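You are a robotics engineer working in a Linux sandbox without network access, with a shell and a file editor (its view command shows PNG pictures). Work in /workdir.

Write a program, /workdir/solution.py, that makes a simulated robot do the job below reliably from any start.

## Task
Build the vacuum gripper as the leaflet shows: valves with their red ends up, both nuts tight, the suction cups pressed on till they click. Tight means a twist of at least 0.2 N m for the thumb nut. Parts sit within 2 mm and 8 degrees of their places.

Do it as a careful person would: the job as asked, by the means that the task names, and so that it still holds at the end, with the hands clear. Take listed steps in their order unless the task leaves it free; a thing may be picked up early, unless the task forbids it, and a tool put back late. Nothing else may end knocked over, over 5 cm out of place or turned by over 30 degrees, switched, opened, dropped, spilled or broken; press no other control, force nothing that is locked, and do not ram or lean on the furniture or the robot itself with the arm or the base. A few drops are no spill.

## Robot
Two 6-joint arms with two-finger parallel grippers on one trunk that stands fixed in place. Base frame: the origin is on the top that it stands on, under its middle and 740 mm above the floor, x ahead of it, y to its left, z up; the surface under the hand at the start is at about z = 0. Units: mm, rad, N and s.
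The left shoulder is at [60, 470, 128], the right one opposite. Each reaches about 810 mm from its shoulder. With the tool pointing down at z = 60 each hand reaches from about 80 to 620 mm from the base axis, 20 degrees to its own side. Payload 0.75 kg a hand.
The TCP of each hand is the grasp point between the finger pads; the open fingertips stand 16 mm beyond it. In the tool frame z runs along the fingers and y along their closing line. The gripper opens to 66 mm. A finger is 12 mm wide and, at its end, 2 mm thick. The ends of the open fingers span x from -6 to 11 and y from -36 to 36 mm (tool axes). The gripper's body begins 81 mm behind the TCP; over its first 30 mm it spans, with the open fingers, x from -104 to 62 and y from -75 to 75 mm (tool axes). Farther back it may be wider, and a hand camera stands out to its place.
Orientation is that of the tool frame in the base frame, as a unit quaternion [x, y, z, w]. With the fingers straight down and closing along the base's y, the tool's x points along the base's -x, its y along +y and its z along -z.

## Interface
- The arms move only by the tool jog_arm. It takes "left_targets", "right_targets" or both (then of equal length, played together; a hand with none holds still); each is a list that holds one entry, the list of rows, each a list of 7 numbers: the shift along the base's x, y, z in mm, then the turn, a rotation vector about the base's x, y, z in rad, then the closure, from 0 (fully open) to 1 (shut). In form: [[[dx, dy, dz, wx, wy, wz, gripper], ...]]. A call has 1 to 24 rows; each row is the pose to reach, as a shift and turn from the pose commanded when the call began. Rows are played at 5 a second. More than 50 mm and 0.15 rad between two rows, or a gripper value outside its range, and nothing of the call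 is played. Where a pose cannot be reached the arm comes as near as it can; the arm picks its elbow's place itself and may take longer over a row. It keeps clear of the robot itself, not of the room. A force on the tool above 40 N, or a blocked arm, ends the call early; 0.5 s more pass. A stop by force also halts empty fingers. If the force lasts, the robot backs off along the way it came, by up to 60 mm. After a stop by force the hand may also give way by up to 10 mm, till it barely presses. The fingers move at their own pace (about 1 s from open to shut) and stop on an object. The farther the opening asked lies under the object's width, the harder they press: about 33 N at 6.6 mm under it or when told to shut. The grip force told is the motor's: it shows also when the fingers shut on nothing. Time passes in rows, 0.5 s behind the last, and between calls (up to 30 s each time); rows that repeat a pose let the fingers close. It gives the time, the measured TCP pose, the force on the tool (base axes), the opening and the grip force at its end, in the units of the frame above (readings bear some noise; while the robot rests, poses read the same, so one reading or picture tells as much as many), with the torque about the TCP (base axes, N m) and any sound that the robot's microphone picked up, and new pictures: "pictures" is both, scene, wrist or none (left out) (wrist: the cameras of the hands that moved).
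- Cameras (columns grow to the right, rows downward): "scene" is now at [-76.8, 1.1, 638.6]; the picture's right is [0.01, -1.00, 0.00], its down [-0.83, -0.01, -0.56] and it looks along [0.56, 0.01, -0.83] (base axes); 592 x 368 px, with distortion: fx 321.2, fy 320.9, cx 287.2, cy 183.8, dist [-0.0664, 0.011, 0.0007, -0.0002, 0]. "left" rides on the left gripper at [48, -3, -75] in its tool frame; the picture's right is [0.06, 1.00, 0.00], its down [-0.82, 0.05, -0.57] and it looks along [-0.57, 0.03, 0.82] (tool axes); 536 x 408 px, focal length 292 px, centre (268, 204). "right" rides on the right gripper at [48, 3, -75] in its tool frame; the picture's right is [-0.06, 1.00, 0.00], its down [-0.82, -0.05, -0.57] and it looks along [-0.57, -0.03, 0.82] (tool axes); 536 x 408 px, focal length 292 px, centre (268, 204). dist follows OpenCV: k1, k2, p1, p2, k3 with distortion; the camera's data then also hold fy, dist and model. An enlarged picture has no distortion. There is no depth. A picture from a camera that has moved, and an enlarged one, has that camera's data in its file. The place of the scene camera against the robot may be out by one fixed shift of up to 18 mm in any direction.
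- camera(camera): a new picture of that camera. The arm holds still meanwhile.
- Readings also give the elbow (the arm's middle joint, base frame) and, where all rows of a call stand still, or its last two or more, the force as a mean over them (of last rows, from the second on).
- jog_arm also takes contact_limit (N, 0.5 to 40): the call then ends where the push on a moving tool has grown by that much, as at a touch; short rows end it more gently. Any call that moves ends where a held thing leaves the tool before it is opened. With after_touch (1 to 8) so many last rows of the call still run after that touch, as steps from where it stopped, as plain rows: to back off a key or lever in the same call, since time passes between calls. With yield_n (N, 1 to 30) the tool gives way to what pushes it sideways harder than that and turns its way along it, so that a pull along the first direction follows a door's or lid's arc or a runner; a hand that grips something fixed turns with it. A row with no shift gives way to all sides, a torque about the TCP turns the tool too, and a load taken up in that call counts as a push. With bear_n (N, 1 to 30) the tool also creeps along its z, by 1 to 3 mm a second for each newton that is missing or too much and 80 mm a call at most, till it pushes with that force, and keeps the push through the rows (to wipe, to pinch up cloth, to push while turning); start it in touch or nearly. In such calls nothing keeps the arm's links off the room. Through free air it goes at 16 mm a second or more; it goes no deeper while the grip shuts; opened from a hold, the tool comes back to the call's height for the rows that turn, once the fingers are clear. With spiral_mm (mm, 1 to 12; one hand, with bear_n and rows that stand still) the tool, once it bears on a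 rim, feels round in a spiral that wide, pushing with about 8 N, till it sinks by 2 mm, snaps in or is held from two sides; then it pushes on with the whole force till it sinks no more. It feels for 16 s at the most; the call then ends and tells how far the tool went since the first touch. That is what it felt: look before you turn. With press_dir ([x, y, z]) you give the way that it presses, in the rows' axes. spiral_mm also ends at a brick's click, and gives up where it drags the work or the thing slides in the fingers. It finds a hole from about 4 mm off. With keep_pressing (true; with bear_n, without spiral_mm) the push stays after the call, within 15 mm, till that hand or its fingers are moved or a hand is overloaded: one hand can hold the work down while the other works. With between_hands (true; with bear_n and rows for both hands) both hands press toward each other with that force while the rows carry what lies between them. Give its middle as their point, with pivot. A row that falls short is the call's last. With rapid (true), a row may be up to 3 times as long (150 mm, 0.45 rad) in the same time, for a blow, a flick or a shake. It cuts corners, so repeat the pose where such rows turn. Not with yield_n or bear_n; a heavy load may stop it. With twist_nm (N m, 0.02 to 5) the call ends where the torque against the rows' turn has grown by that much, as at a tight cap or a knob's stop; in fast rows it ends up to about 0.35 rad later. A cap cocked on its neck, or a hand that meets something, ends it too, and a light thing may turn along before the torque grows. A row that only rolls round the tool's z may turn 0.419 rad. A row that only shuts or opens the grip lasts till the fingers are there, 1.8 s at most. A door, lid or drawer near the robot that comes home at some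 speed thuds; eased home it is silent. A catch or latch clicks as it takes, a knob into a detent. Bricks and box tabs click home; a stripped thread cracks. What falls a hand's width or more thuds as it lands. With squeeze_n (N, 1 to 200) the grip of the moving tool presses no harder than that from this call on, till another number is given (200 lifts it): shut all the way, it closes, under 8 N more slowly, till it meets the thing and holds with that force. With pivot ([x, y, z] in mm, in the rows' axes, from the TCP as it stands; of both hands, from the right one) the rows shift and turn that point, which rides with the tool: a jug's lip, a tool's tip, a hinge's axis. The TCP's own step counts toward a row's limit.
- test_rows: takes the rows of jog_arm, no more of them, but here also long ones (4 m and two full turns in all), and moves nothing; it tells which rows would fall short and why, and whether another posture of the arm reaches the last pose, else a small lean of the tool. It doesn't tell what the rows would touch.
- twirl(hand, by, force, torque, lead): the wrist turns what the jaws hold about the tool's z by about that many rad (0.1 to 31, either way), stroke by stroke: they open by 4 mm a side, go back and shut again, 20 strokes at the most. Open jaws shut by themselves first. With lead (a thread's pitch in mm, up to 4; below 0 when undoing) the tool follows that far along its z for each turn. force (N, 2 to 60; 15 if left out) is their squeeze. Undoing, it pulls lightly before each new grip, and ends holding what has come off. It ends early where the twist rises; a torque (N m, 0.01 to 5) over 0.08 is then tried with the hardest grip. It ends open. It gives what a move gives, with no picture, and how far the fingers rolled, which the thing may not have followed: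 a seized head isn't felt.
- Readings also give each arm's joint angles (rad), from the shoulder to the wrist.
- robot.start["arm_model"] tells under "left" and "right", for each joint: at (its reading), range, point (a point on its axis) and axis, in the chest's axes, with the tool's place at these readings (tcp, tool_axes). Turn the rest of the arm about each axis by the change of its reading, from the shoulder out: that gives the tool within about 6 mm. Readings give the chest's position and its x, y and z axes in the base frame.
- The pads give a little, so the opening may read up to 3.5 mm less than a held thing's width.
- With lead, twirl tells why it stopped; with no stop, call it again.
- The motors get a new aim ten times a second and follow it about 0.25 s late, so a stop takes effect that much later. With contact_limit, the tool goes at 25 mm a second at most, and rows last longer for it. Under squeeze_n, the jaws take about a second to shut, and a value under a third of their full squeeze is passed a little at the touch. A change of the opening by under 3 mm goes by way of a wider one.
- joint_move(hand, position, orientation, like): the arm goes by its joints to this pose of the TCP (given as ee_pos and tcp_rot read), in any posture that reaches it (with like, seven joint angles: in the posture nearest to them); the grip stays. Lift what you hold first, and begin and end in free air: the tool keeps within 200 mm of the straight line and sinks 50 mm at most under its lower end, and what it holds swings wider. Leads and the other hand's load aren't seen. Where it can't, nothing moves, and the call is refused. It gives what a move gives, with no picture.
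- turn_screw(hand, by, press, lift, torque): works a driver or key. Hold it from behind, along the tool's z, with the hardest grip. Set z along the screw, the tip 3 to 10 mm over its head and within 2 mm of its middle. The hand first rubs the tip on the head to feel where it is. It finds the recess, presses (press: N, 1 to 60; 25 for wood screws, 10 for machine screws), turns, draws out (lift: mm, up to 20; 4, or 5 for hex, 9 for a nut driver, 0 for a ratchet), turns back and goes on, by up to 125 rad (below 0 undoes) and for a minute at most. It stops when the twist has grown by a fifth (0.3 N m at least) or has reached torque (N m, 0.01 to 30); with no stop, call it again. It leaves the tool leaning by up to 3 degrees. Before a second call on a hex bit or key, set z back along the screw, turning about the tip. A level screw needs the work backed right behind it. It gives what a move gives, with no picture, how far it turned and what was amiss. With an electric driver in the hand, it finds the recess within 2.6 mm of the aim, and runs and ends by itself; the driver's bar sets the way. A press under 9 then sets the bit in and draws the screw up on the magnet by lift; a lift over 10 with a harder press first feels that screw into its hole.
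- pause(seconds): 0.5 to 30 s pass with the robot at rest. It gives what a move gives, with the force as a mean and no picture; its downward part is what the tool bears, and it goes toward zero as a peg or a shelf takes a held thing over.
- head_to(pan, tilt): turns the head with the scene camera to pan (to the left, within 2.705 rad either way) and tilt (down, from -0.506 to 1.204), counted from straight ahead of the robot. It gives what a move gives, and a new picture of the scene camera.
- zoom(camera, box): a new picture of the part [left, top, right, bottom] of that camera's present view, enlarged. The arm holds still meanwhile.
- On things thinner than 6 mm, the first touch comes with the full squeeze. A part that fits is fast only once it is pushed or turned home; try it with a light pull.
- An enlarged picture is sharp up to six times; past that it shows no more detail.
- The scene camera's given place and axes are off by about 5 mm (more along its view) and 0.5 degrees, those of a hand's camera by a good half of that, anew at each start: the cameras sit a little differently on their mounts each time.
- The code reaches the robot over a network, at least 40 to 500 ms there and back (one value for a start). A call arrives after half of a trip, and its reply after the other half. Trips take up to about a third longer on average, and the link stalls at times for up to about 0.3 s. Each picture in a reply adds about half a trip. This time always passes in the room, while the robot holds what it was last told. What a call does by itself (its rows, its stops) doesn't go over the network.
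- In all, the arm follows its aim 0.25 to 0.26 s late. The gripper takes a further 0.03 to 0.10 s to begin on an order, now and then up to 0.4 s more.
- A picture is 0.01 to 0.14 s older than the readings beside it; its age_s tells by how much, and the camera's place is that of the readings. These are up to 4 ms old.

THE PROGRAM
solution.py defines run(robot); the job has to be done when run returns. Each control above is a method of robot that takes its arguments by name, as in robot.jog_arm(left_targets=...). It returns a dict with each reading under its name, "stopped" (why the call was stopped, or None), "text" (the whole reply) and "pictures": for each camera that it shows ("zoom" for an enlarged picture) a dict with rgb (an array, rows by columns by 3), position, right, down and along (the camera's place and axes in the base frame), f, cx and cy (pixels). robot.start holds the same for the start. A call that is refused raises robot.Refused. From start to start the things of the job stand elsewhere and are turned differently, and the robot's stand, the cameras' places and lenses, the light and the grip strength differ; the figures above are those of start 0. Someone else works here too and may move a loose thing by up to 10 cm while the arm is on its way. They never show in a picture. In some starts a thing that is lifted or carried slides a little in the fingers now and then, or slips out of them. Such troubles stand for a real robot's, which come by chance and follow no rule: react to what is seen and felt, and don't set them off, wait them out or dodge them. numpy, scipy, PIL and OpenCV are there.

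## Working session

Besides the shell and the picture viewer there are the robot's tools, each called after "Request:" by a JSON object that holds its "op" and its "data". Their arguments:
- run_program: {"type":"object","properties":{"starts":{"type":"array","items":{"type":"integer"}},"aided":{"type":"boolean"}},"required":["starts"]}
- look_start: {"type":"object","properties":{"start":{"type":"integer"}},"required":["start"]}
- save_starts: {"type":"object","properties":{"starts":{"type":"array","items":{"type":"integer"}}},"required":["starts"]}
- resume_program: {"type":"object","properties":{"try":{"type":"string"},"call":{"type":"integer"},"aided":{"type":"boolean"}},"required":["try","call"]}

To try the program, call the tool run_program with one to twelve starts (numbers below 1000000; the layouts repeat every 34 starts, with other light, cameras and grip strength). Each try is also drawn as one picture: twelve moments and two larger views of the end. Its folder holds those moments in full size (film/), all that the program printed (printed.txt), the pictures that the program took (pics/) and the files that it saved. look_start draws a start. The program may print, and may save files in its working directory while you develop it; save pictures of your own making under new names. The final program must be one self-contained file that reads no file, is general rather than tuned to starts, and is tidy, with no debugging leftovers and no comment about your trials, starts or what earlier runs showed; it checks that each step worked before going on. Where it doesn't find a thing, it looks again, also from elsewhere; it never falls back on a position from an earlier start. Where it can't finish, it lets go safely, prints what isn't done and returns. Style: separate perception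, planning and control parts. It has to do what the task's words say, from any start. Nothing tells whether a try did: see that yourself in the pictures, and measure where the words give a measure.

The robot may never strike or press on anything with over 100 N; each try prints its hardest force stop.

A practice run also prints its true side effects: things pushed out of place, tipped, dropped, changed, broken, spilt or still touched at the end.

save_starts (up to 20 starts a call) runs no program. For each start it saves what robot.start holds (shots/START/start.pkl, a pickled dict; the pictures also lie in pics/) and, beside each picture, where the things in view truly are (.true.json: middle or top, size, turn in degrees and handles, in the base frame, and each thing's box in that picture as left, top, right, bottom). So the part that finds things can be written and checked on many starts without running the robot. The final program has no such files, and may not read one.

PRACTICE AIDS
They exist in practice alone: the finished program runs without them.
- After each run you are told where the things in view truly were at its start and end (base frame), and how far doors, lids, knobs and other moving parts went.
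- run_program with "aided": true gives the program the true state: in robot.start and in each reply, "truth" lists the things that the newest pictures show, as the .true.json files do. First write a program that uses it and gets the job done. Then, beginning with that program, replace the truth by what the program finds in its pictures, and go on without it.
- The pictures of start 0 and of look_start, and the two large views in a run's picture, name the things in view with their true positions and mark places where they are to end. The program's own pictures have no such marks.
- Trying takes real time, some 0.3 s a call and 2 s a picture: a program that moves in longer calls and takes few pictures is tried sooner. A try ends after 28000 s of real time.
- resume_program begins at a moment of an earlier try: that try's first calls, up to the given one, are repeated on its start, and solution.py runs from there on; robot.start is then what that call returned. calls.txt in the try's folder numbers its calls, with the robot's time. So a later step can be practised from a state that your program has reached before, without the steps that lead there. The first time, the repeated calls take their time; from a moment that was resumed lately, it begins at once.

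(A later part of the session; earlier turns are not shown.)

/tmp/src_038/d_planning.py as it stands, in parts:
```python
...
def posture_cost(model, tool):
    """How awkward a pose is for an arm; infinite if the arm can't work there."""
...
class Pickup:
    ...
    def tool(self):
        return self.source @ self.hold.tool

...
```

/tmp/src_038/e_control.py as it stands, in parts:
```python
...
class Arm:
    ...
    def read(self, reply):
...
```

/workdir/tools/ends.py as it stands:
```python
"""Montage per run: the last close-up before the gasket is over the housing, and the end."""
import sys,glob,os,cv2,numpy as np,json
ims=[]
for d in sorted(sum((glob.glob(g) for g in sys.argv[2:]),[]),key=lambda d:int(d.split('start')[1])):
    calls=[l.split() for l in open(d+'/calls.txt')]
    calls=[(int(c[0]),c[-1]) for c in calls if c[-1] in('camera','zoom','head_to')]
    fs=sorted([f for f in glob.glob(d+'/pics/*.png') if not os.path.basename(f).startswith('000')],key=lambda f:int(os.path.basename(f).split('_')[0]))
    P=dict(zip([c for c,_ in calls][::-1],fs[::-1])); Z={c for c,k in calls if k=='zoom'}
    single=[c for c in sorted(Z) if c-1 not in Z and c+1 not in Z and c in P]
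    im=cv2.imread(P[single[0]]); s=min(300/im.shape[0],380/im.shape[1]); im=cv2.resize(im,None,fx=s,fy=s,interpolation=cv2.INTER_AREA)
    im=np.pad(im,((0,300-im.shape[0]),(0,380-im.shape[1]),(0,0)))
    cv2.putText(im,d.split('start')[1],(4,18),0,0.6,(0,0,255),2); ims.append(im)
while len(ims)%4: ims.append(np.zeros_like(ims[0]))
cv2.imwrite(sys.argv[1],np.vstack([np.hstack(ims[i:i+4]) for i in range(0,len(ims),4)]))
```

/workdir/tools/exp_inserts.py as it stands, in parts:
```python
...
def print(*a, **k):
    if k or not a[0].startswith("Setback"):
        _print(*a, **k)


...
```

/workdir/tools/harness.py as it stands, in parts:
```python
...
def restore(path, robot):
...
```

```bash
cd /workdir && sed -n 28,54p runs/040_start3/log.txt | cut -c1-200; ls runs/040_start3/film; tail -12 runs/040_start3/calls.txt | tr '\n' ';'
```

```text
  90.0 #65      lower [ 0.42 -0.02  7.98] [0.6, -0.9, -0.2] 19.5 0
  90.9 #66      lower [0.16 0.34 3.31] [1.3, -0.8, 0.7] 19.5 0
  91.9 #67      lower [ 0.04  0.64 -0.43] [1.2, -1.1, 1.9] 19.5 0
  94.0 #70    in seat [-0.13  0.55 -0.39  0.05  0.35  0.04] 420 437
  94.0 #70    seated True ('fiber gas', [5.4, 1.8, 0.5], 0)
  94.0 #70 FETCH cup plate right tilt 8 18 7.0 upright [ 175. -254.   25.] seat [0. 0.]
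 100.6 #73    refined 243 251
 100.6 #73    seen [-1.14  1.47 -0.67  0.29 -0.52 -0.15] upright 0.97
 104.9 #77      lower [-0.93 -0.41 22.07] [0.3, -0.7, 1.0] 31.9 0
 105.9 #78      lower [ 0.01  0.37 14.66] [0.1, 0.6, 2.0] 31.9 0
 106.8 #79      lower [-0.04 -0.85  6.15] [0.7, 1.0, 2.4] 31.9 0
 107.6 #80      lower [ 0.1   0.19 -0.18] [0.8, 0.3, 1.9] 31.9 0
 110.7 #83    gripped 17.8 [-0.75 -0.91 -0.12]
 112.1 #85    assembly [-0.33  0.57 -0.29] 0.02 471 480
 112.1 #85 DELIVER cup plate seat [274.  60.  33.] lean 0 tool 8 1
 116.8 #87    held cup plate [ 0.1  -0.08 -0.28] [0.05 0.04 0.05] 81 101 0.88
 116.8 #87 TEST: one stud missed
 120.8 #93    layer [-0.14 -0.79 -0.77 -0.01 -0.05  0.03] 263 263
 124.8 #99    layer [ 0.09  0.18 -0.02  0.04 -0.07 -0.03] 261 262
 126.7 #101      lower [-0.31  0.09 15.27] [-0.2, -1.4, -4.2] 17.8 1
 127.7 #102      lower [-0.23  0.23 12.33] [0.4, 1.4, -1.5] 17.8 0
 128.7 #103      lower [ 0.29  0.74 10.28] [0.0, 0.8, -1.2] 17.8 0
 129.6 #104      lower [0.14 0.78 6.72] [1.7, 3.2, 7.8] 17.8 0
 130.6 #105      lower [0.15 1.06 6.8 ] [0.5, 0.8, 7.5] 17.8 1
 130.6 #105 DELIVER cup plate seat [274.  60.  33.] lean 0 tool 8 2
 131.6 #107    held cup plate [-1.38  0.05 -0.47] [-0.02  4.03  0.09] 92 103 0.95
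 131.6 #107 DELIVER cup plate seat [274.  60.  33.] lean 0 tool 12 3
00_0s.png
01_7s.png
02_24s.png
03_38s.png
04_58s.png
05_69s.png
06_84s.png
07_94s.png
08_106s.png
09_118s.png
10_132s.png
11_146s.png
115 135.9 s zoom;116 137.0 s jog_arm;117 138.0 s jog_arm;118 138.9 s jog_arm;119 140.1 s jog_arm;120 140.2 s zoom;121 141.5 s jog_arm;122 145.7 s jog_arm;123 145.8 s zoom;124 145.8 s zoom;125 145.9 s zoom;126 146.0 s zoom;
```

View /workdir/runs/040_start3/film.png

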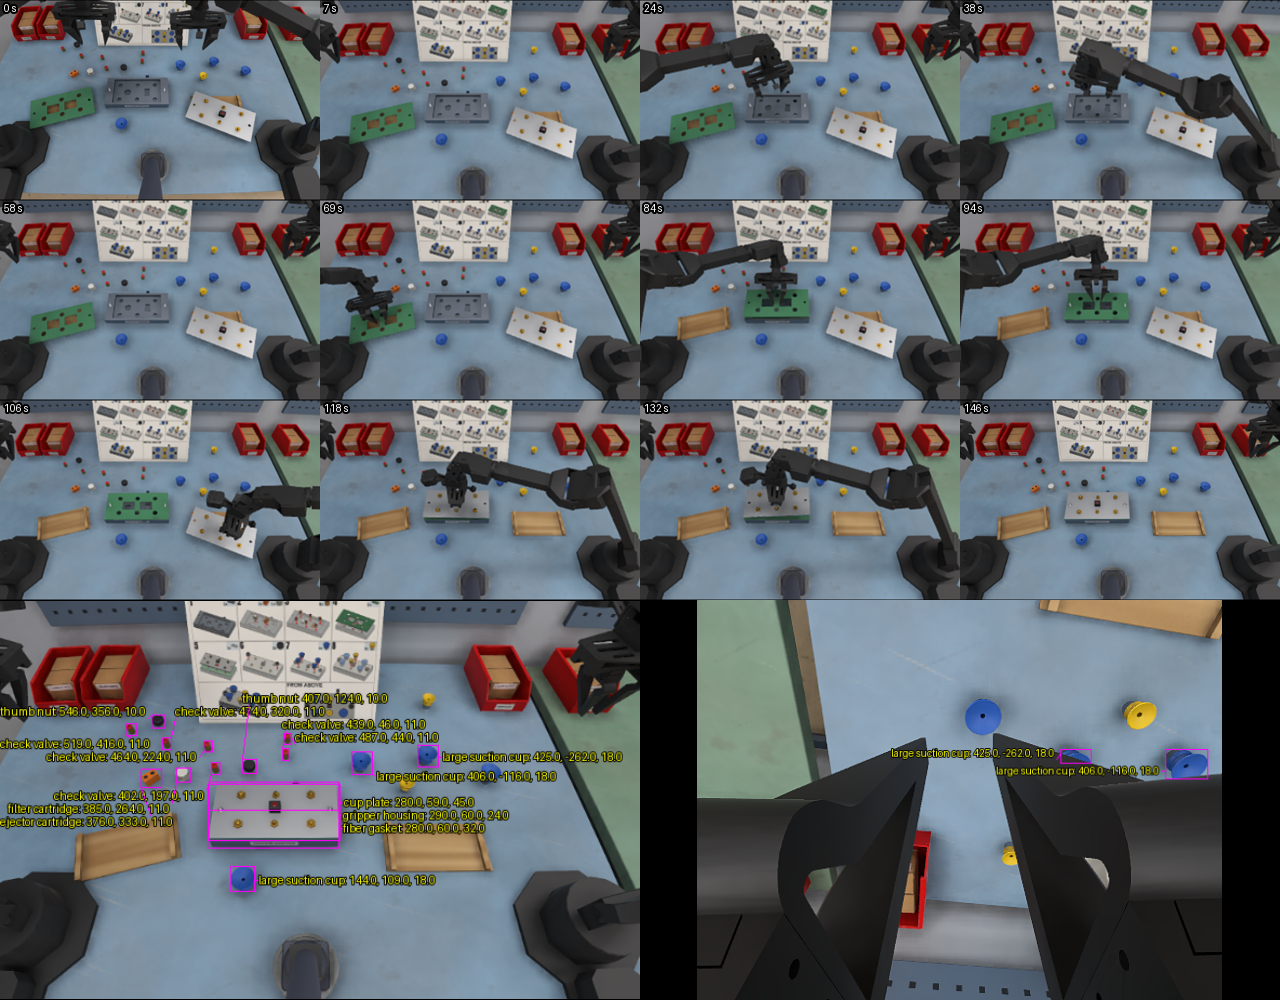

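```bash
cd /workdir && ls runs/040_start3/state_* && cat > tools/t7.py <<'E'
exec(open('/workdir/tools/off.py').read())
np.set_printoptions(precision=3,suppress=True,linewidth=160)
for n in (85,105,107,120,121):
    try: job=restore(f'runs/040_start3/state_{n}.pkl',None)
    except Exception as e: print(n,e); continue
    a=job.cell.arms['right']; print(n,a.joints,a.reply['right_ft_force'],a.reply['right_moment'],a.reply['right_elbow'],a.tool[:3,3], posture_cost(a.model,a.tool))
k=a.kinematics; print([ (x,getattr(k,x)) for x in vars(k) if 'range' in x or 'lim' in x or 'low' in x or 'high' in x])
E
python tools/t7.py; grep -n "^def posture_cost" -A24 src/d_planning.py; grep -n "^class Kinematics" -A62 src/b1_robot.py; sed -n 20,62p src/e_control.py
```

```text
runs/040_start3/state_105.pkl
runs/040_start3/state_107.pkl
runs/040_start3/state_120.pkl
runs/040_start3/state_121.pkl
runs/040_start3/state_126.pkl
runs/040_start3/state_33.pkl
runs/040_start3/state_46.pkl
runs/040_start3/state_51.pkl
runs/040_start3/state_53.pkl
runs/040_start3/state_70.pkl
runs/040_start3/state_85.pkl
85 [ 1.079 -0.283  2.448  0.007  0.832 -0.063] [0.1, 1.4, -8.6] [0.14, -0.06, 0.0] [47.0, -492.9, 433.0] [ 173.464 -253.918   65.461] 0.01298583883427709
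105 [ 1.169  0.765  0.942  0.056  1.285 -0.382] [0.5, 0.8, 7.5] [-0.14, 0.13, -0.07] [157.9, -239.1, 303.0] [272.738  61.729  66.146] 0.42228154224355885
107 [ 1.169  0.764  0.882  0.049  1.36  -0.4  ] [-3.5, -7.7, -6.0] [0.13, -0.03, -0.02] [157.9, -239.1, 303.0] [273.566  60.189  83.924] 0.7347668509409222
120 [ 1.153  0.712  0.948  0.091  1.281 -0.428] [8.4, 20.5, -5.5] [0.16, -0.03, -0.02] [158.0, -249.9, 315.8] [275.71   62.86   95.144] 0.4150045846658288
121 [ 1.124  0.711  0.977  0.084  1.307 -0.401] [-3.5, -3.6, -1.2] [-0.1, -0.13, 0.01] [164.0, -253.0, 317.0] [287.317  45.096  85.329] 0.24327626928958038
[('limits', array([[-3.054,  3.054],
       [-1.815,  1.222],
       [ 0.035,  3.107],
       [-3.054,  3.054],
       [-1.833,  2.199],
       [-3.054,  3.054]]))]
39:def posture_cost(model, tool):
40-    """How awkward a pose is for an arm; infinite if the arm can't work there."""
41-    kinematics, joints = model.kinematics, model.joints_for(tool)
42-    if joints is None or joints[4] < 0.3 or (
43-            np.minimum(joints - kinematics.limits[:, 0], kinematics.limits[:, 1] - joints).min()
44-            < 0.12):
45-        return np.inf
46-    stretch = np.cos((joints[2] - kinematics.bend) / 2)
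47-    if not STRETCHES[0] < stretch < STRETCHES[1]:
48-        return np.inf
49-    return (30 * max(stretch - 0.92, 0.42 - stretch, 0) + 0.15 * abs(joints[5])
50-            + 0.5 * abs(joints[3]))
51-
52-
53-def remoteness(model, point):
54-    """A rough measure of how hard it is for an arm to work at a point."""
55-    return (max(length(point[:2] - model.kinematics.shoulder[:2]) - 500, 0) / 100) ** 2
56-
57-
58-@dataclass
59-class Hold:
60-    """One way to hold a part: the tool's pose in the part's frame, the width between the
61-    fingers, and a cost if they hold it less surely."""
62-    tool: np.ndarray
63-    width: float
10:class Kinematics:
11-    """An arm of waist, shoulder, elbow and a three-axis wrist, as its motors read it.
12-    With all joints at zero it points straight up; the rolls count anticlockwise."""
13-
14-    def __init__(self, model, tcp):
15-        points = np.array(model["point"], float)[JOINTS] + tcp - model["tcp"]
16-        axes = np.array(model["axis"], float)[JOINTS]
17-        self.shoulder, elbow, wrist = points[1], points[2], points[4]
18-        self.upper, self.fore = length(elbow - self.shoulder), length(wrist - elbow)
19-        self.hand = length(tcp - wrist)
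20-        self.signs = np.sign([axes[0, 2], 1, 1, axes[3] @ (wrist - elbow), 1,
21-                              axes[5] @ (tcp - wrist)])
22-        self.limits = np.sort(np.array(model["range"])[JOINTS] * self.signs[:, None])
23-        joints = self.from_reading(model["at"])
24-        upper = about_z(-joints[0]) @ (elbow - self.shoulder)
25-        self.bend = np.arctan2(upper[0], upper[2]) - joints[1]
26-
27-    def from_reading(self, reading):
28-        return np.array(reading, float)[JOINTS] * self.signs
29-
30-    def links(self, joints):
31-        """The tool's pose, and each joint's axis and a point on it."""
32-        waist = about_z(joints[0])
33-        elbow = self.shoulder + self.upper * waist @ about_y(joints[1] + self.bend)[:, 2]
34-        forearm = waist @ about_y(joints[1] + joints[2]) @ about_z(joints[3])
35-        wrist = elbow + self.fore * forearm[:, 2]
36-        hand = forearm @ about_y(joints[4]) @ about_z(joints[5])
37-        axes = np.array([UP, waist[:, 1], waist[:, 1], forearm[:, 2], forearm[:, 1], hand[:, 2]])
38-        points = np.array([self.shoulder, self.shoulder, elbow, wrist, wrist, wrist])
39-        return pose_of(wrist + self.hand * hand[:, 2], hand), axes, points
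40-
41-    def forward(self, joints):
42-        return self.links(joints)[0]
43-
44-    def jacobian(self, joints):
45-        pose, axes, points = self.links(joints)
46-        return np.r_[np.cross(axes, pose[:3, 3] - points).T, axes.T]
47-
48-    def weight_torques(self, joints):
49-        """What the arm's own weight puts on each joint, in N m."""
50-        pose, axes, points = self.links(joints)
51-        masses = ((0.4 * points[1] + 0.6 * points[2], 0.8, 2),
52-                  (0.5 * points[2] + 0.5 * points[4], 0.7, 4),
53-                  (0.5 * points[4] + 0.5 * pose[:3, 3] - 8 * pose[:3, 0], 0.9, 6))
54-        levers = sum(mass * (place - points) * (np.arange(6) < borne_by)[:, None]
55-                     for place, mass, borne_by in masses)
56-        return 9.81e-3 * (axes[:, 1] * levers[:, 0] - axes[:, 0] * levers[:, 1])
57-
58-    def solve(self, pose):
59-        """The joints for a pose, with the elbow up and the wrist bent down; None if too far."""
60-        reach = pose[:3, 3] - self.hand * pose[:3, 2] - self.shoulder
61-        cosine = (reach @ reach - self.upper ** 2 - self.fore ** 2) / (2 * self.upper * self.fore)
62-        if abs(cosine) > 1:
63-            return None
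64-        fold = np.arccos(cosine)
65-        waist = np.arctan2(reach[1], reach[0])
66-        rise = np.arctan2(np.hypot(*reach[:2]), reach[2]) - np.arctan2(
67-            self.fore * np.sin(fold), self.upper + self.fore * cosine)
68-        rest = (about_z(waist) @ about_y(rise + fold)).T @ pose[:3, :3]
69-        return np.array([waist, rise - self.bend, fold + self.bend,
70-                         np.arctan2(rest[1, 2], rest[0, 2]), np.arccos(np.clip(rest[2, 2], -1, 1)),
71-                         np.arctan2(rest[2, 1], -rest[2, 0])])
72-
        self.model = ArmModel(self.kinematics, inverse(self.command) @ picture.read_pose)
        self.slack = np.zeros(6)    # -1 to 1: how far each joint's friction is wound up
        self.closure = 0.0
        self.load = None
        self.parked = False

    def read(self, reply):
        joints = self.kinematics.from_reading(reply[f"{self.name}_joint angles"])
        jacobian = self.kinematics.jacobian(joints)[:3]
        miss = reply[f"{self.name}_ee_pos"] - self.kinematics.forward(joints)[:3, 3]
        self.joints = joints + jacobian.T @ np.linalg.solve(jacobian @ jacobian.T + 1e5 * np.eye(3),
                                                            miss)
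        self.opening = reply[f"{self.name}_gripper_width"]
        self.force = np.array(reply[f"{self.name}_ft_force"])
        self.twist = -self.kinematics.forward(joints)[:3, 2] @ reply[f"{self.name}_moment"]
        self.clicked |= any(line.startswith("heard") and ("snap" in line or "click" in line)
                            for line in reply.get("text", "").splitlines())
        self.reply = reply  # dev

    @property
    def tool(self):
        return self.model.tool(self.joints)

    def _sag_and_play(self, joints):
        load = self.kinematics.weight_torques(joints)
        return (-0.0022 * load * (0, 1, 1, 0, 0, 0),
                np.array([0.002, 0.004 + 0.0014 * abs(load[1]), 0.008, 0.0023, 0.003, 0.0023]))

    def _aim(self, joints, slack):
        """The pose to command so that the joints come to rest at the given readings."""
        sag, play = self._sag_and_play(joints)
        return joints + sag + play * slack

    def jog(self, rows, **options):
        """Plays rows of shifts and turns from the commanded pose. Tells why it was stopped."""
        targets = [[*map(float, row), self.closure] for row in rows]
        reply = self.robot.jog_arm(**{f"{self.name}_targets": [targets]}, **options)
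        self.read(reply)
        self.command = pose_of(self.command[:3, 3] + rows[-1][:3],
                               pose_of(turn=rows[-1][3:])[:3, :3] @ self.command[:3, :3])
        if reply["stopped"]:
            self.command, self.slack = self.kinematics.forward(self.joints), np.zeros(6)
        return reply["stopped"]
```

```bash
cd /workdir && python tools/final.py solution.py && cp solution.py /tmp/final_041.py && rm -rf /tmp/src_041 && cp -r src /tmp/src_041 && diff /tmp/final_038.py solution.py
```

```text
once: []
attrs never read: set()
undefined: set() 2732 lines
2377a2378
>         self.free_run = 0.0         # rad that this nut may still be turned fast
2589c2590,2591
<         """Lays the gasket or the plate over the studs, by the scene camera."""
---
>         """Lays the gasket or the plate over the studs, by the scene camera. If it hangs on one
>         stud, it comes only halfway down and stays in the hand."""
2599c2601
<         if arm.lower(goal, 0.8, 7.0, 4.0) < seat.entry / 2:
---
>         if arm.lower(goal, 0.8, 7.0, 4.0) < seat.entry / 4:
2614d2615
<         pose = self.layout.assembly @ seat.pose
2616,2617c2617
<             seated = shows_seated(arm.look(), seat, self.layout) or shows_seated(
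<                 self.cell.view_of(pose[:3, 3], 90), seat, self.layout)
---
>             seated = shows_seated(arm.look(), seat, self.layout) or self.second_look(seat)
2624a2625,2633
>     def second_look(self, seat):
>         """Whether a wider view shows a part in its seat, even if the assembly has slid."""
>         point = (self.layout.assembly @ seat.pose)[:3, 3]
>         picture = self.cell.view_of(point, 90)
>         if picture is None:
>             return False
>         self.cell.locate_assembly(picture, point)
>         return shows_seated(picture, seat, self.layout)
> 
2638a2648
>         self.free_run = self.FREE_RUN
2665,2666c2675,2676
<             free_run = self.FREE_RUN - turned
<             squeeze, step, angle = (15, 0.4, free_run) if free_run > 1 else (200, 0.12, 2.8)
---
>             is_free = self.free_run > 1
>             squeeze, step, angle = (15, 0.4, self.free_run) if is_free else (200, 0.12, 2.8)
2671a2682
>             self.free_run -= arm.joints[5] - stroke.first
2681c2692
<         self.slack_nut = None
---
>         self.slack_nut, self.free_run = None, 0.0
```

Request:
{"op": "run_program", "data": {"starts": [65,66,67,81,82,84,87,88,89,90,91,92], "aided": false}}

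```text
start 65: the program ran to its end; ended at 892 s after 595 calls; force stops 0; side effects: none; picture: runs/041_start65/film.png
truly, at the start (base frame, mm): gripper housing middle [273.0, 99.0, 24.0], turned 89.0 degrees; check valve middle [111.0, 200.0, 11.0], turned -36.0 degrees; check valve middle [466.0, 438.0, 11.0], turned -164.0 degrees; check valve middle [457.0, 129.0, 11.0], turned -45.0 degrees; check valve middle [376.0, 245.0, 11.0], turned -80.0 degrees; check valve middle [414.0, 106.0, 11.0], turned 40.0 degrees; check valve middle [37.0, 301.0, 11.0], turned 38.0 degrees; filter cartridge middle [415.0, 504.0, 11.0], turned -151.0 degrees; ejector cartridge middle [422.0, 323.0, 11.0], turned -71.0 degrees; fiber gasket middle [243.0, 394.0, 16.0], turned -94.0 degrees; cup plate middle [223.0, -297.0, 26.0], turned -178.0 degrees; thumb nut middle [371.0, 372.0, 10.0], turned -100.0 degrees; thumb nut middle [63.0, -82.0, 10.0], turned -79.0 degrees; large suction cup middle [420.0, 52.0, 18.0], turned -64.0 degrees; large suction cup middle [560.0, -136.0, 18.0], turned 155.0 degrees; large suction cup middle [390.0, -235.0, 18.0], turned -6.0 degrees
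truly, at the end (base frame, mm): gripper housing middle [272.0, 101.0, 24.0], turned 88.0 degrees; fiber gasket middle [282.0, 101.0, 32.0], turned -92.0 degrees; cup plate middle [281.0, 102.0, 45.0], turned 88.0 degrees; thumb nut middle [286.0, 206.0, 49.0], turned 5.0 degrees; thumb nut middle [278.0, -4.0, 49.0], turned 90.0 degrees; large suction cup middle [316.0, 169.0, 60.0], turned -67.0 degrees; large suction cup middle [246.0, 35.0, 60.0], turned -162.0 degrees; large suction cup middle [310.0, 33.0, 60.0], turned 22.0 degrees; large suction cup middle [252.0, 171.0, 60.0], turned 157.0 degrees; small suction cup middle [313.0, 101.0, 58.0], turned 142.0 degrees; small suction cup middle [249.0, 103.0, 58.0], turned -13.0 degrees; gasket rest middle [243.0, 394.0, 7.0], turned -94.0 degrees; plate rest middle [274.0, -220.0, 7.0], turned -104.0 degrees; parts carton middle [637.0, -440.0, 32.0], turned -87.0 degrees; parts bin middle [625.0, -440.0, 38.0], turned -89.0 degrees; parts carton middle [637.0, 540.0, 32.0], turned -90.0 degrees
A nut is tightened with 0.31 N m.
A nut is tightened with 0.31 N m.
The gripper is built.

start 66: the program ran to its end; ended at 960 s after 680 calls; force stops 0; side effects: none; picture: runs/041_start66/film.png
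truly, at the start (base frame, mm): gripper housing middle [247.0, 114.0, 24.0], turned -91.0 degrees; check valve middle [76.0, 124.0, 11.0], turned 77.0 degrees; check valve middle [401.0, 520.0, 11.0], turned -91.0 degrees; check valve middle [345.0, 95.0, 11.0], turned 105.0 degrees; check valve middle [386.0, 232.0, 11.0], turned -4.0 degrees; check valve middle [210.0, 259.0, 11.0], turned -8.0 degrees; check valve middle [132.0, 251.0, 11.0], turned 93.0 degrees; filter cartridge middle [410.0, 397.0, 11.0], turned 20.0 degrees; ejector cartridge middle [462.0, 399.0, 11.0], turned -71.0 degrees; fiber gasket middle [253.0, 416.0, 16.0], turned -88.0 degrees; cup plate middle [134.0, -238.0, 26.0], turned -45.0 degrees; thumb nut middle [295.0, -66.0, 10.0], turned 25.0 degrees; thumb nut middle [442.0, -5.0, 10.0], turned -11.0 degrees; large suction cup middle [415.0, 159.0, 18.0], turned -101.0 degrees; large suction cup middle [573.0, -103.0, 18.0], turned 119.0 degrees; large suction cup middle [121.0, 18.0, 18.0], turned -52.0 degrees
truly, at the end (base frame, mm): gripper housing middle [247.0, 113.0, 24.0], turned -91.0 degrees; fiber gasket middle [238.0, 112.0, 32.0], turned -91.0 degrees; cup plate middle [238.0, 112.0, 45.0], turned 89.0 degrees; thumb nut middle [235.0, 8.0, 49.0], turned 163.0 degrees; thumb nut middle [240.0, 218.0, 49.0], turned -165.0 degrees; large suction cup middle [207.0, 181.0, 60.0], turned -117.0 degrees; large suction cup middle [204.0, 45.0, 60.0], turned 164.0 degrees; large suction cup middle [268.0, 43.0, 60.0], turned -38.0 degrees; large suction cup middle [271.0, 179.0, 60.0], turned -5.0 degrees; small suction cup middle [270.0, 111.0, 58.0], turned -163.0 degrees; small suction cup middle [206.0, 113.0, 58.0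], turned 42.0 degrees; gasket rest middle [253.0, 416.0, 7.0], turned -88.0 degrees; plate rest middle [176.0, -201.0, 7.0], turned -78.0 degrees; parts carton middle [637.0, -440.0, 32.0], turned -87.0 degrees; parts bin middle [625.0, -440.0, 38.0], turned -89.0 degrees; leaflet middle [599.0, 181.0, 133.0], turned -88.0 degrees
Setback: the filter has slipped out of the left hand
Setback: the left arm was stopped: stopped in row 1 (left hand): the held thing left the tool; the commanded pose is now the measured one
Setback: the filter has slipped out of the left hand
A nut is tightened with 0.32 N m.
A nut is tightened with 0.32 N m.
The gripper is built.

start 67: the program ran to its end; ended at 989 s after 610 calls; force stops 0; side effects: none; picture: runs/041_start67/film.png
truly, at the start (base frame, mm): gripper housing middle [287.0, 80.0, 24.0], turned -89.0 degrees; check valve middle [174.0, 221.0, 11.0], turned 171.0 degrees; check valve middle [446.0, 374.0, 11.0], turned 163.0 degrees; check valve middle [426.0, 138.0, 11.0], turned 98.0 degrees; check valve middle [447.0, 181.0, 11.0], turned 118.0 degrees; check valve middle [409.0, 485.0, 11.0], turned -28.0 degrees; check valve middle [540.0, 306.0, 11.0], turned -25.0 degrees; filter cartridge middle [395.0, 212.0, 11.0], turned 172.0 degrees; ejector cartridge middle [477.0, 271.0, 11.0], turned -130.0 degrees; fiber gasket middle [275.0, 345.0, 16.0], turned -90.0 degrees; cup plate middle [160.0, -185.0, 20.0], turned 29.0 degrees; thumb nut middle [419.0, -65.0, 10.0], turned -121.0 degrees; thumb nut middle [421.0, 1.0, 10.0], turned 10.0 degrees; large suction cup middle [485.0, -25.0, 18.0], turned -155.0 degrees; large suction cup middle [367.0, -188.0, 18.0], turned 175.0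 degrees; large suction cup middle [464.0, 69.0, 18.0], turned -39.0 degrees
truly, at the end (base frame, mm): gripper housing middle [287.0, 83.0, 24.0], turned -89.0 degrees; fiber gasket middle [278.0, 83.0, 32.0], turned -89.0 degrees; cup plate middle [277.0, 83.0, 45.0], turned -89.0 degrees; thumb nut middle [278.0, -22.0, 49.0], turned 37.0 degrees; thumb nut middle [276.0, 188.0, 49.0], turned 131.0 degrees; large suction cup middle [308.0, 152.0, 60.0], turned -153.0 degrees; large suction cup middle [310.0, 16.0, 60.0], turned -155.0 degrees; large suction cup middle [244.0, 151.0, 60.0], turned -53.0 degrees; large suction cup middle [246.0, 15.0, 60.0], turned 76.0 degrees; small suction cup middle [245.0, 83.0, 58.0], turned 50.0 degrees; small suction cup middle [309.0, 84.0, 58.0], turned 136.0 degrees; gasket rest middle [275.0, 345.0, 7.0], turned -90.0 degrees; plate rest middle [234.0, -227.0, 7.0], turned -119.0 degrees
A nut is tightened with 0.31 N m.
A nut is tightened with 0.31 N m.
The gripper is built.

start 81: the program ran to its end; ended at 910 s after 645 calls; force stops 0; side effects: none; picture: runs/041_start81/film.png
truly, at the start (base frame, mm): gripper housing middle [223.0, -52.0, 24.0], turned -173.0 degrees; check valve middle [474.0, 198.0, 11.0], turned 112.0 degrees; check valve middle [433.0, 357.0, 11.0], turned -146.0 degrees; check valve middle [287.0, 63.0, 11.0], turned 103.0 degrees; check valve middle [354.0, 106.0, 11.0], turned 103.0 degrees; check valve middle [509.0, 155.0, 11.0], turned -21.0 degrees; check valve middle [408.0, 203.0, 11.0], turned 61.0 degrees; filter cartridge middle [421.0, 144.0, 11.0], turned 96.0 degrees; ejector cartridge middle [338.0, 68.0, 11.0], turned -84.0 degrees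; fiber gasket middle [293.0, 281.0, 16.0], turned -88.0 degrees; cup plate middle [230.0, -306.0, 24.0], turned -123.0 degrees; thumb nut middle [165.0, 160.0, 10.0], turned 61.0 degrees; thumb nut middle [441.0, -280.0, 10.0], turned -94.0 degrees; large suction cup middle [413.0, -125.0, 18.0], turned 22.0 degrees; large suction cup middle [486.0, 22.0, 18.0], turned 109.0 degrees; large suction cup middle [424.0, -58.0, 18.0], turned 180.0 degrees
truly, at the end (base frame, mm): gripper housing middle [220.0, -52.0, 24.0], turned -175.0 degrees; fiber gasket middle [220.0, -43.0, 32.0], turned -175.0 degrees; cup plate middle [220.0, -42.0, 45.0], turned 5.0 degrees; thumb nut middle [115.0, -52.0, 49.0], turned 176.0 degrees; thumb nut middle [324.0, -32.0, 49.0], turned 15.0 degrees; large suction cup middle [291.0, -68.0, 60.0], turned 26.0 degrees; large suction cup middle [149.0, -16.0, 60.0], turned 83.0 degrees; large suction cup middle [285.0, -4.0, 60.0], turned -161.0 degrees; large suction cup middle [155.0, -80.0, 60.0], turned -61.0 degrees; small suction cup middle [217.0, -10.0, 58.0], turned -13.0 degrees; small suction cup middle [223.0, -74.0, 58.0], turned 111.0 degrees; plate rest middle [290.0, -338.0, 7.0], turned -98.0 degrees; gasket rest middle [293.0, 281.0, 7.0], turned -88.0 degrees
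A nut is tightened with 0.34 N m.
A nut is tightened with 0.33 N m.
The gripper is built.

start 82: the program ran to its end; ended at 1047 s after 763 calls; force stops 0; side effects: none; picture: runs/041_start82/film.png
truly, at the start (base frame, mm): gripper housing middle [274.0, 56.0, 24.0], turned -106.0 degrees; check valve middle [535.0, 498.0, 11.0], turned -24.0 degrees; check valve middle [420.0, 150.0, 11.0], turned -112.0 degrees; check valve middle [323.0, 217.0, 11.0], turned 76.0 degrees; check valve middle [424.0, 344.0, 11.0], turned -62.0 degrees; check valve middle [296.0, -134.0, 11.0], turned 170.0 degrees; check valve middle [139.0, 225.0, 11.0], turned -161.0 degrees; filter cartridge middle [576.0, 340.0, 11.0], turned 162.0 degrees; ejector cartridge middle [460.0, 478.0, 11.0], turned -73.0 degrees; fiber gasket middle [290.0, 367.0, 16.0], turned -87.0 degrees; cup plate middle [104.0, -281.0, 23.0], turned 174.0 degrees; thumb nut middle [441.0, 229.0, 10.0], turned -175.0 degrees; thumb nut middle [422.0, 61.0, 10.0], turned 71.0 degrees; large suction cup middle [550.0, 257.0, 18.0], turned 66.0 degrees; large suction cup middle [409.0, -160.0, 18.0], turned -176.0 degrees; large suction cup middle [553.0, -273.0, 18.0], turned -87.0 degrees
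truly, at the end (base frame, mm): gripper housing middle [273.0, 56.0, 24.0], turned -107.0 degrees; fiber gasket middle [264.0, 59.0, 32.0], turned -107.0 degrees; cup plate middle [264.0, 59.0, 45.0], turned 73.0 degrees; thumb nut middle [294.0, 160.0, 49.0], turned -141.0 degrees; thumb nut middle [234.0, -41.0, 49.0], turned -178.0 degrees; large suction cup middle [314.0, 114.0, 60.0], turned 35.0 degrees; large suction cup middle [214.0, 3.0, 60.0], turned -147.0 degrees; large suction cup middle [253.0, 133.0, 60.0], turned -38.0 degrees; large suction cup middle [275.0, -16.0, 60.0], turned 13.0 degrees; small suction cup middle [233.0, 68.0, 58.0], turned 149.0 degrees; small suction cup middle [295.0, 49.0, 58.0], turned -92.0 degrees; gasket rest middle [290.0, 366.0, 7.0], turned -87.0 degrees; plate rest middle [172.0, -215.0, 7.0], turned -88.0 degrees
Setback: the valve isn't where it was seen
A nut is tightened with 0.34 N m.
Setback: the left arm was stopped: stopped in row 10 (left hand): the held thing left the tool; the commanded pose is now the measured one
Setback: the thumb nut has slipped out of the left hand
A nut is tightened with 0.32 N m.
Setback: the fingers don't get hold of the small cup
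The gripper is built.

start 84: the program ran to its end; ended at 784 s after 580 calls; force stops 0; side effects: none; picture: runs/041_start84/film.png
truly, at the start (base frame, mm): gripper housing middle [233.0, 40.0, 24.0], turned 55.0 degrees; check valve middle [427.0, 19.0, 11.0], turned -112.0 degrees; check valve middle [581.0, 356.0, 11.0], turned 163.0 degrees; check valve middle [466.0, 52.0, 11.0], turned 126.0 degrees; check valve middle [425.0, 80.0, 11.0], turned 66.0 degrees; check valve middle [516.0, 203.0, 11.0], turned -130.0 degrees; check valve middle [400.0, 352.0, 11.0], turned -112.0 degrees; filter cartridge middle [431.0, 179.0, 11.0], turned 159.0 degrees; ejector cartridge middle [433.0, 278.0, 11.0], turned 22.0 degrees; fiber gasket middle [285.0, 345.0, 16.0], turned -90.0 degrees; cup plate middle [158.0, -208.0, 17.0], turned -6.0 degrees; thumb nut middle [166.0, 277.0, 10.0], turned -114.0 degrees; thumb nut middle [381.0, 248.0, 10.0], turned 19.0 degrees; large suction cup middle [371.0, -238.0, 18.0], turned -109.0 degrees; large suction cup middle [412.0, -338.0, 18.0], turned 119.0 degrees; large suction cup middle [412.0, -157.0, 18.0], turned -86.0 degrees
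truly, at the end (base frame, mm): gripper housing middle [233.0, 40.0, 24.0], turned 54.0 degrees; fiber gasket middle [241.0, 34.0, 32.0], turned -126.0 degrees; cup plate middle [241.0, 33.0, 45.0], turned 54.0 degrees; thumb nut middle [179.0, -51.0, 49.0], turned 8.0 degrees; thumb nut middle [302.0, 119.0, 49.0], turned 130.0 degrees; large suction cup middle [227.0, -40.0, 60.0], turned -71.0 degrees; large suction cup middle [255.0, 107.0, 60.0], turned 179.0 degrees; large suction cup middle [307.0, 70.0, 60.0], turned -62.0 degrees; large suction cup middle [175.0, -3.0, 60.0], turned 69.0 degrees; small suction cup middle [267.0, 15.0, 58.0], turned 50.0 degrees; small suction cup middle [215.0, 52.0, 58.0], turned -136.0 degrees; gasket rest middle [285.0, 345.0, 7.0], turned -90.0 degrees; plate rest middle [203.0, -232.0, 7.0], turned -92.0 degrees
A nut is tightened with 0.37 N m.
A nut is tightened with 0.30 N m.
The gripper is built.

start 87: the program ran to its end; ended at 982 s after 602 calls; force stops 0; side effects: none; picture: runs/041_start87/film.png
truly, at the start (base frame, mm): gripper housing middle [315.0, 71.0, 24.0], turned -93.0 degrees; check valve middle [427.0, 247.0, 11.0], turned -59.0 degrees; check valve middle [167.0, 200.0, 11.0], turned 76.0 degrees; check valve middle [483.0, 175.0, 11.0], turned -119.0 degrees; check valve middle [488.0, 315.0, 11.0], turned 11.0 degrees; check valve middle [385.0, 242.0, 11.0], turned 48.0 degrees; check valve middle [481.0, 77.0, 11.0], turned -90.0 degrees; filter cartridge middle [205.0, 154.0, 11.0], turned 121.0 degrees; ejector cartridge middle [536.0, 345.0, 11.0], turned -113.0 degrees; fiber gasket middle [285.0, 345.0, 16.0], turned -90.0 degrees; cup plate middle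 [172.0, -253.0, 20.0], turned -30.0 degrees; thumb nut middle [388.0, 334.0, 10.0], turned -22.0 degrees; thumb nut middle [439.0, 139.0, 10.0], turned 18.0 degrees; large suction cup middle [493.0, -93.0, 18.0], turned -55.0 degrees; large suction cup middle [388.0, -184.0, 18.0], turned 58.0 degrees; large suction cup middle [458.0, -350.0, 18.0], turned -53.0 degrees
truly, at the end (base frame, mm): gripper housing middle [315.0, 72.0, 24.0], turned -93.0 degrees; fiber gasket middle [305.0, 73.0, 32.0], turned -93.0 degrees; cup plate middle [305.0, 73.0, 45.0], turned -93.0 degrees; thumb nut middle [311.0, 177.0, 49.0], turned 85.0 degrees; thumb nut middle [299.0, -33.0, 49.0], turned 144.0 degrees; large suction cup middle [277.0, 143.0, 60.0], turned -39.0 degrees; large suction cup middle [333.0, 3.0, 60.0], turned 70.0 degrees; large suction cup middle [269.0, 7.0, 60.0], turned 4.0 degrees; large suction cup middle [341.0, 139.0, 60.0], turned 80.0 degrees; small suction cup middle [337.0, 71.0, 58.0], turned 144.0 degrees; small suction cup middle [273.0, 75.0, 58.0], turned 116.0 degrees; gasket rest middle [285.0, 345.0, 7.0], turned -90.0 degrees; plate rest middle [247.0, -256.0, 7.0], turned -93.0 degrees
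A nut is tightened with 0.32 N m.
A nut is tightened with 0.31 N m.
The gripper is built.

start 88: the program ran to its end; ended at 972 s after 685 calls; force stops 0; side effects: none; picture: runs/041_start88/film.png
truly, at the start (base frame, mm): gripper housing middle [226.0, 50.0, 24.0], turned 13.0 degrees; check valve middle [454.0, 324.0, 11.0], turned 34.0 degrees; check valve middle [441.0, -86.0, 11.0], turned -155.0 degrees; check valve middle [358.0, 195.0, 11.0], turned 102.0 degrees; check valve middle [462.0, 115.0, 11.0], turned -12.0 degrees; check valve middle [416.0, 156.0, 11.0], turned -20.0 degrees; check valve middle [377.0, 507.0, 11.0], turned -39.0 degrees; filter cartridge middle [435.0, 268.0, 11.0], turned 164.0 degrees; ejector cartridge middle [488.0, 165.0, 11.0], turned -116.0 degrees; fiber gasket middle [235.0, 389.0, 16.0], turned -110.0 degrees; cup plate middle [168.0, -294.0, 23.0], turned -173.0 degrees; thumb nut middle [404.0, 220.0, 10.0], turned 2.0 degrees; thumb nut middle [371.0, -114.0, 10.0], turned 6.0 degrees; large suction cup middle [450.0, 59.0, 18.0], turned -77.0 degrees; large suction cup middle [337.0, -260.0, 18.0], turned -100.0 degrees; large suction cup middle [489.0, -229.0, 18.0], turned 35.0 degrees
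truly, at the end (base frame, mm): gripper housing middle [224.0, 50.0, 24.0], turned 13.0 degrees; fiber gasket middle [225.0, 40.0, 32.0], turned -167.0 degrees; cup plate middle [226.0, 40.0, 45.0], turned 13.0 degrees; thumb nut middle [329.0, 63.0, 49.0], turned 113.0 degrees; thumb nut middle [124.0, 17.0, 49.0], turned 117.0 degrees; large suction cup middle [285.0, 86.0, 60.0], turned -94.0 degrees; large suction cup middle [166.0, -6.0, 60.0], turned -58.0 degrees; large suction cup middle [152.0, 56.0, 60.0], turned 89.0 degrees; large suction cup middle [299.0, 24.0, 60.0], turned -126.0 degrees; small suction cup middle [233.0, 9.0, 58.0], turned 70.0 degrees; small suction cup middle [218.0, 71.0, 58.0], turned -63.0 degrees; gasket rest middle [235.0, 389.0, 7.0], turned -110.0 degrees; plate rest middle [237.0, -230.0, 7.0], turned -93.0 degrees
Setback: the left arm was stopped: stopped in row 9 (left hand): the held thing left the tool; the commanded pose is now the measured one
Setback: the filter has slipped out of the left hand
A nut is tightened with 0.37 N m.
A nut is tightened with 0.36 N m.
The gripper is built.

start 89: the program ran to its end; ended at 1254 s after 777 calls; force stops 0; side effects: none; picture: runs/041_start89/film.png
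truly, at the start (base frame, mm): gripper housing middle [249.0, 63.0, 24.0], turned 4.0 degrees; check valve middle [540.0, 178.0, 11.0], turned 61.0 degrees; check valve middle [489.0, 325.0, 11.0], turned -76.0 degrees; check valve middle [479.0, 399.0, 11.0], turned 153.0 degrees; check valve middle [305.0, 178.0, 11.0], turned -153.0 degrees; check valve middle [367.0, 445.0, 11.0], turned -10.0 degrees; check valve middle [460.0, 515.0, 11.0], turned -126.0 degrees; filter cartridge middle [437.0, 421.0, 11.0], turned -73.0 degrees; ejector cartridge middle [437.0, 158.0, 11.0], turned 148.0 degrees; fiber gasket middle [265.0, 382.0, 16.0], turned -89.0 degrees; cup plate middle [284.0, -377.0, 24.0], turned -69.0 degrees; thumb nut middle [353.0, 193.0, 10.0], turned -27.0 degrees; thumb nut middle [407.0, 222.0, 10.0], turned 67.0 degrees; large suction cup middle [489.0, -80.0, 18.0], turned -56.0 degrees; large suction cup middle [341.0, -87.0, 18.0], turned -160.0 degrees; large suction cup middle [519.0, 14.0, 18.0], turned -85.0 degrees
truly, at the end (base frame, mm): gripper housing middle [248.0, 63.0, 24.0], turned 4.0 degrees; fiber gasket middle [248.0, 53.0, 32.0], turned -176.0 degrees; cup plate middle [248.0, 52.0, 45.0], turned 4.0 degrees; thumb nut middle [353.0, 60.0, 49.0], turned 93.0 degrees; thumb nut middle [144.0, 46.0, 49.0], turned 163.0 degrees; large suction cup middle [178.0, 80.0, 60.0], turned -24.0 degrees; large suction cup middle [318.0, 25.0, 60.0], turned -141.0 degrees; large suction cup middle [313.0, 89.0, 60.0], turned -88.0 degrees; large suction cup middle [182.0, 16.0, 60.0], turned -136.0 degrees; small suction cup middle [250.0, 21.0, 58.0], turned 136.0 degrees; small suction cup middle [246.0, 84.0, 58.0], turned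 -90.0 degrees; gasket rest middle [265.0, 382.0, 7.0], turned -89.0 degrees; plate rest middle [214.0, -281.0, 7.0], turned -90.0 degrees
A nut is tightened with 0.35 N m.
A nut is tightened with 0.32 N m.
Setback: the right arm was stopped: stopped in row 6 (right hand): the held thing left the tool; the commanded pose is now the measured one
Setback: the small cup has slipped out of the right hand
Setback: the fingers don't get hold of the small cup
Setback: the fingers don't get hold of the small cup
Setback: the fingers don't get hold of the small cup
Setback: the fingers don't get hold of the small cup
Setback: the fingers don't get hold of the small cup
Setback: the fingers don't get hold of the small cup
Setback: the right arm was stopped: stopped in row 14 (right hand): the held thing left the tool; the commanded pose is now the measured one
Setback: the small cup has slipped out of the right hand
The gripper is built.

start 90: the program ran to its end; ended at 1096 s after 678 calls; force stops 0; side effects: none; picture: runs/041_start90/film.png
truly, at the start (base frame, mm): gripper housing middle [194.0, 26.0, 24.0], turned -162.0 degrees; check valve middle [415.0, 34.0, 11.0], turned -82.0 degrees; check valve middle [109.0, 252.0, 11.0], turned -3.0 degrees; check valve middle [176.0, 310.0, 11.0], turned 172.0 degrees; check valve middle [484.0, 419.0, 11.0], turned -18.0 degrees; check valve middle [480.0, 50.0, 11.0], turned -76.0 degrees; check valve middle [431.0, 259.0, 11.0], turned 124.0 degrees; filter cartridge middle [385.0, 275.0, 11.0], turned 16.0 degrees; ejector cartridge middle [115.0, 206.0, 11.0], turned -160.0 degrees; fiber gasket middle [285.0, 345.0, 16.0], turned -90.0 degrees; cup plate middle [97.0, -220.0, 24.0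], turned -91.0 degrees; thumb nut middle [494.0, 6.0, 10.0], turned -84.0 degrees; thumb nut middle [440.0, 102.0, 10.0], turned 103.0 degrees; large suction cup middle [389.0, -296.0, 18.0], turned -174.0 degrees; large suction cup middle [347.0, 181.0, 18.0], turned 138.0 degrees; large suction cup middle [412.0, -55.0, 18.0], turned 174.0 degrees
truly, at the end (base frame, mm): gripper housing middle [195.0, 26.0, 24.0], turned -162.0 degrees; fiber gasket middle [192.0, 35.0, 32.0], turned -162.0 degrees; cup plate middle [192.0, 35.0, 45.0], turned -162.0 degrees; thumb nut middle [92.0, 3.0, 49.0], turned 7.0 degrees; thumb nut middle [291.0, 68.0, 49.0], turned -135.0 degrees; large suction cup middle [117.0, 44.0, 60.0], turned -126.0 degrees; large suction cup middle [247.0, 86.0, 60.0], turned -47.0 degrees; large suction cup middle [266.0, 26.0, 60.0], turned -169.0 degrees; large suction cup middle [137.0, -17.0, 60.0], turned 27.0 degrees; small suction cup middle [202.0, 5.0, 58.0], turned -24.0 degrees; small suction cup middle [182.0, 65.0, 58.0], turned -123.0 degrees; gasket rest middle [285.0, 345.0, 7.0], turned -90.0 degrees; plate rest middle [165.0, -205.0, 7.0], turned -98.0 degrees
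A nut is tightened with 0.35 N m.
A nut is tightened with 0.35 N m.
The gripper is built.

start 91: the program ran to its end; ended at 998 s after 645 calls; force stops 0; side effects: none; picture: runs/041_start91/film.png
truly, at the start (base frame, mm): gripper housing middle [236.0, 69.0, 24.0], turned 58.0 degrees; check valve middle [394.0, 319.0, 11.0], turned 105.0 degrees; check valve middle [414.0, 429.0, 11.0], turned -88.0 degrees; check valve middle [378.0, 505.0, 11.0], turned -10.0 degrees; check valve middle [490.0, 400.0, 11.0], turned 141.0 degrees; check valve middle [448.0, 275.0, 11.0], turned 163.0 degrees; check valve middle [438.0, 35.0, 11.0], turned -67.0 degrees; filter cartridge middle [425.0, 380.0, 11.0], turned 33.0 degrees; ejector cartridge middle [485.0, 337.0, 11.0], turned 139.0 degrees; fiber gasket middle [253.0, 363.0, 16.0], turned -109.0 degrees; cup plate middle [177.0, -225.0, 25.0], turned 101.0 degrees; thumb nut middle [365.0, -155.0, 10.0], turned 14.0 degrees; thumb nut middle [457.0, 130.0, 10.0], turned -94.0 degrees; large suction cup middle [470.0, -117.0, 18.0], turned -152.0 degrees; large suction cup middle [400.0, -88.0, 18.0], turned 92.0 degrees; large suction cup middle [358.0, -281.0, 18.0], turned 107.0 degrees
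truly, at the end (base frame, mm): gripper housing middle [238.0, 68.0, 24.0], turned 58.0 degrees; fiber gasket middle [247.0, 62.0, 32.0], turned -122.0 degrees; cup plate middle [247.0, 62.0, 45.0], turned 58.0 degrees; thumb nut middle [191.0, -27.0, 49.0], turned 156.0 degrees; thumb nut middle [302.0, 151.0, 49.0], turned 29.0 degrees; large suction cup middle [184.0, 21.0, 60.0], turned -109.0 degrees; large suction cup middle [256.0, 136.0, 60.0], turned 118.0 degrees; large suction cup middle [238.0, -13.0, 60.0], turned 134.0 degrees; large suction cup middle [310.0, 102.0, 60.0], turned -68.0 degrees; small suction cup middle [220.0, 79.0, 58.0], turned 115.0 degrees; small suction cup middle [274.0, 45.0, 58.0], turned 31.0 degrees; gasket rest middle [253.0, 363.0, 7.0], turned -109.0 degrees; plate rest middle [231.0, -220.0, 7.0], turned -87.0 degrees
Setback: the left arm was stopped: stopped in row 1 (left hand): the held thing left the tool; the commanded pose is now the measured one
Setback: the valve has slipped out of the left hand
A nut is tightened with 0.31 N m.
A nut is tightened with 0.33 N m.
The gripper is built.

start 92: the program ran to its end; ended at 925 s after 609 calls; force stops 0; side effects: none; picture: runs/041_start92/film.png
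truly, at the start (base frame, mm): gripper housing middle [288.0, 56.0, 24.0], turned -91.0 degrees; check valve middle [190.0, 10.0, 11.0], turned -120.0 degrees; check valve middle [451.0, 95.0, 11.0], turned 146.0 degrees; check valve middle [374.0, 230.0, 11.0], turned 128.0 degrees; check valve middle [149.0, 159.0, 11.0], turned -53.0 degrees; check valve middle [414.0, 447.0, 11.0], turned 167.0 degrees; check valve middle [413.0, 70.0, 11.0], turned -9.0 degrees; filter cartridge middle [391.0, 349.0, 11.0], turned -64.0 degrees; ejector cartridge middle [382.0, 398.0, 11.0], turned -117.0 degrees; fiber gasket middle [280.0, 341.0, 16.0], turned -89.0 degrees; cup plate middle [210.0, -248.0, 26.0], turned 72.0 degrees; thumb nut middle [425.0, 163.0, 10.0], turned -98.0 degrees; thumb nut middle [425.0, 18.0, 10.0], turned 0.0 degrees; large suction cup middle [509.0, -117.0, 18.0], turned 21.0 degrees; large suction cup middle [551.0, -303.0, 18.0], turned 44.0 degrees; large suction cup middle [438.0, -319.0, 18.0], turned 178.0 degrees
truly, at the end (base frame, mm): gripper housing middle [286.0, 56.0, 24.0], turned -91.0 degrees; fiber gasket middle [276.0, 57.0, 32.0], turned -92.0 degrees; cup plate middle [276.0, 56.0, 45.0], turned -92.0 degrees; thumb nut middle [279.0, 161.0, 49.0], turned 38.0 degrees; thumb nut middle [273.0, -49.0, 49.0], turned 97.0 degrees; large suction cup middle [242.0, -11.0, 60.0], turned 48.0 degrees; large suction cup middle [246.0, 125.0, 60.0], turned 102.0 degrees; large suction cup middle [310.0, 123.0, 60.0], turned -119.0 degrees; large suction cup middle [306.0, -13.0, 60.0], turned 22.0 degrees; small suction cup middle [308.0, 55.0, 58.0], turned -144.0 degrees; small suction cup middle [244.0, 57.0, 58.0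], turned 160.0 degrees; gasket rest middle [280.0, 341.0, 7.0], turned -89.0 degrees; plate rest middle [263.0, -248.0, 7.0], turned -95.0 degrees
A nut is tightened with 0.32 N m.
A nut is tightened with 0.31 N m.
The gripper is built.
```

```bash
cd /workdir; python tools/ends.py v/a.png 'runs/041*'; ls runs/041_start89/pics/*.png | sed 's/.*\///; s/.png//' | awk -F_ '$1>560' | sort -n | tr '\n' ' '
```

```text
568_right 579_right 583_right 598_zoom 599_zoom 600_zoom 601_zoom 603_right 606_left 618_left 627_left 631_right 639_zoom 640_zoom 641_zoom 642_zoom 644_right 647_right 657_zoom 658_zoom 659_zoom 660_zoom 662_right 664_right 672_zoom 673_zoom 674_zoom 675_zoom 677_right 681_right 690_zoom 691_zoom 692_zoom 693_zoom 695_right 697_right 704_zoom 705_zoom 706_zoom 707_zoom 709_right 712_right 720_zoom 721_zoom 722_zoom 723_zoom 725_right 728_right 738_right 740_right 749_right 751_right 770_zoom 771_zoom 772_zoom 773_zoom 775_right 778_right 790_right 792_right 813_left 825_left 834_left 
```

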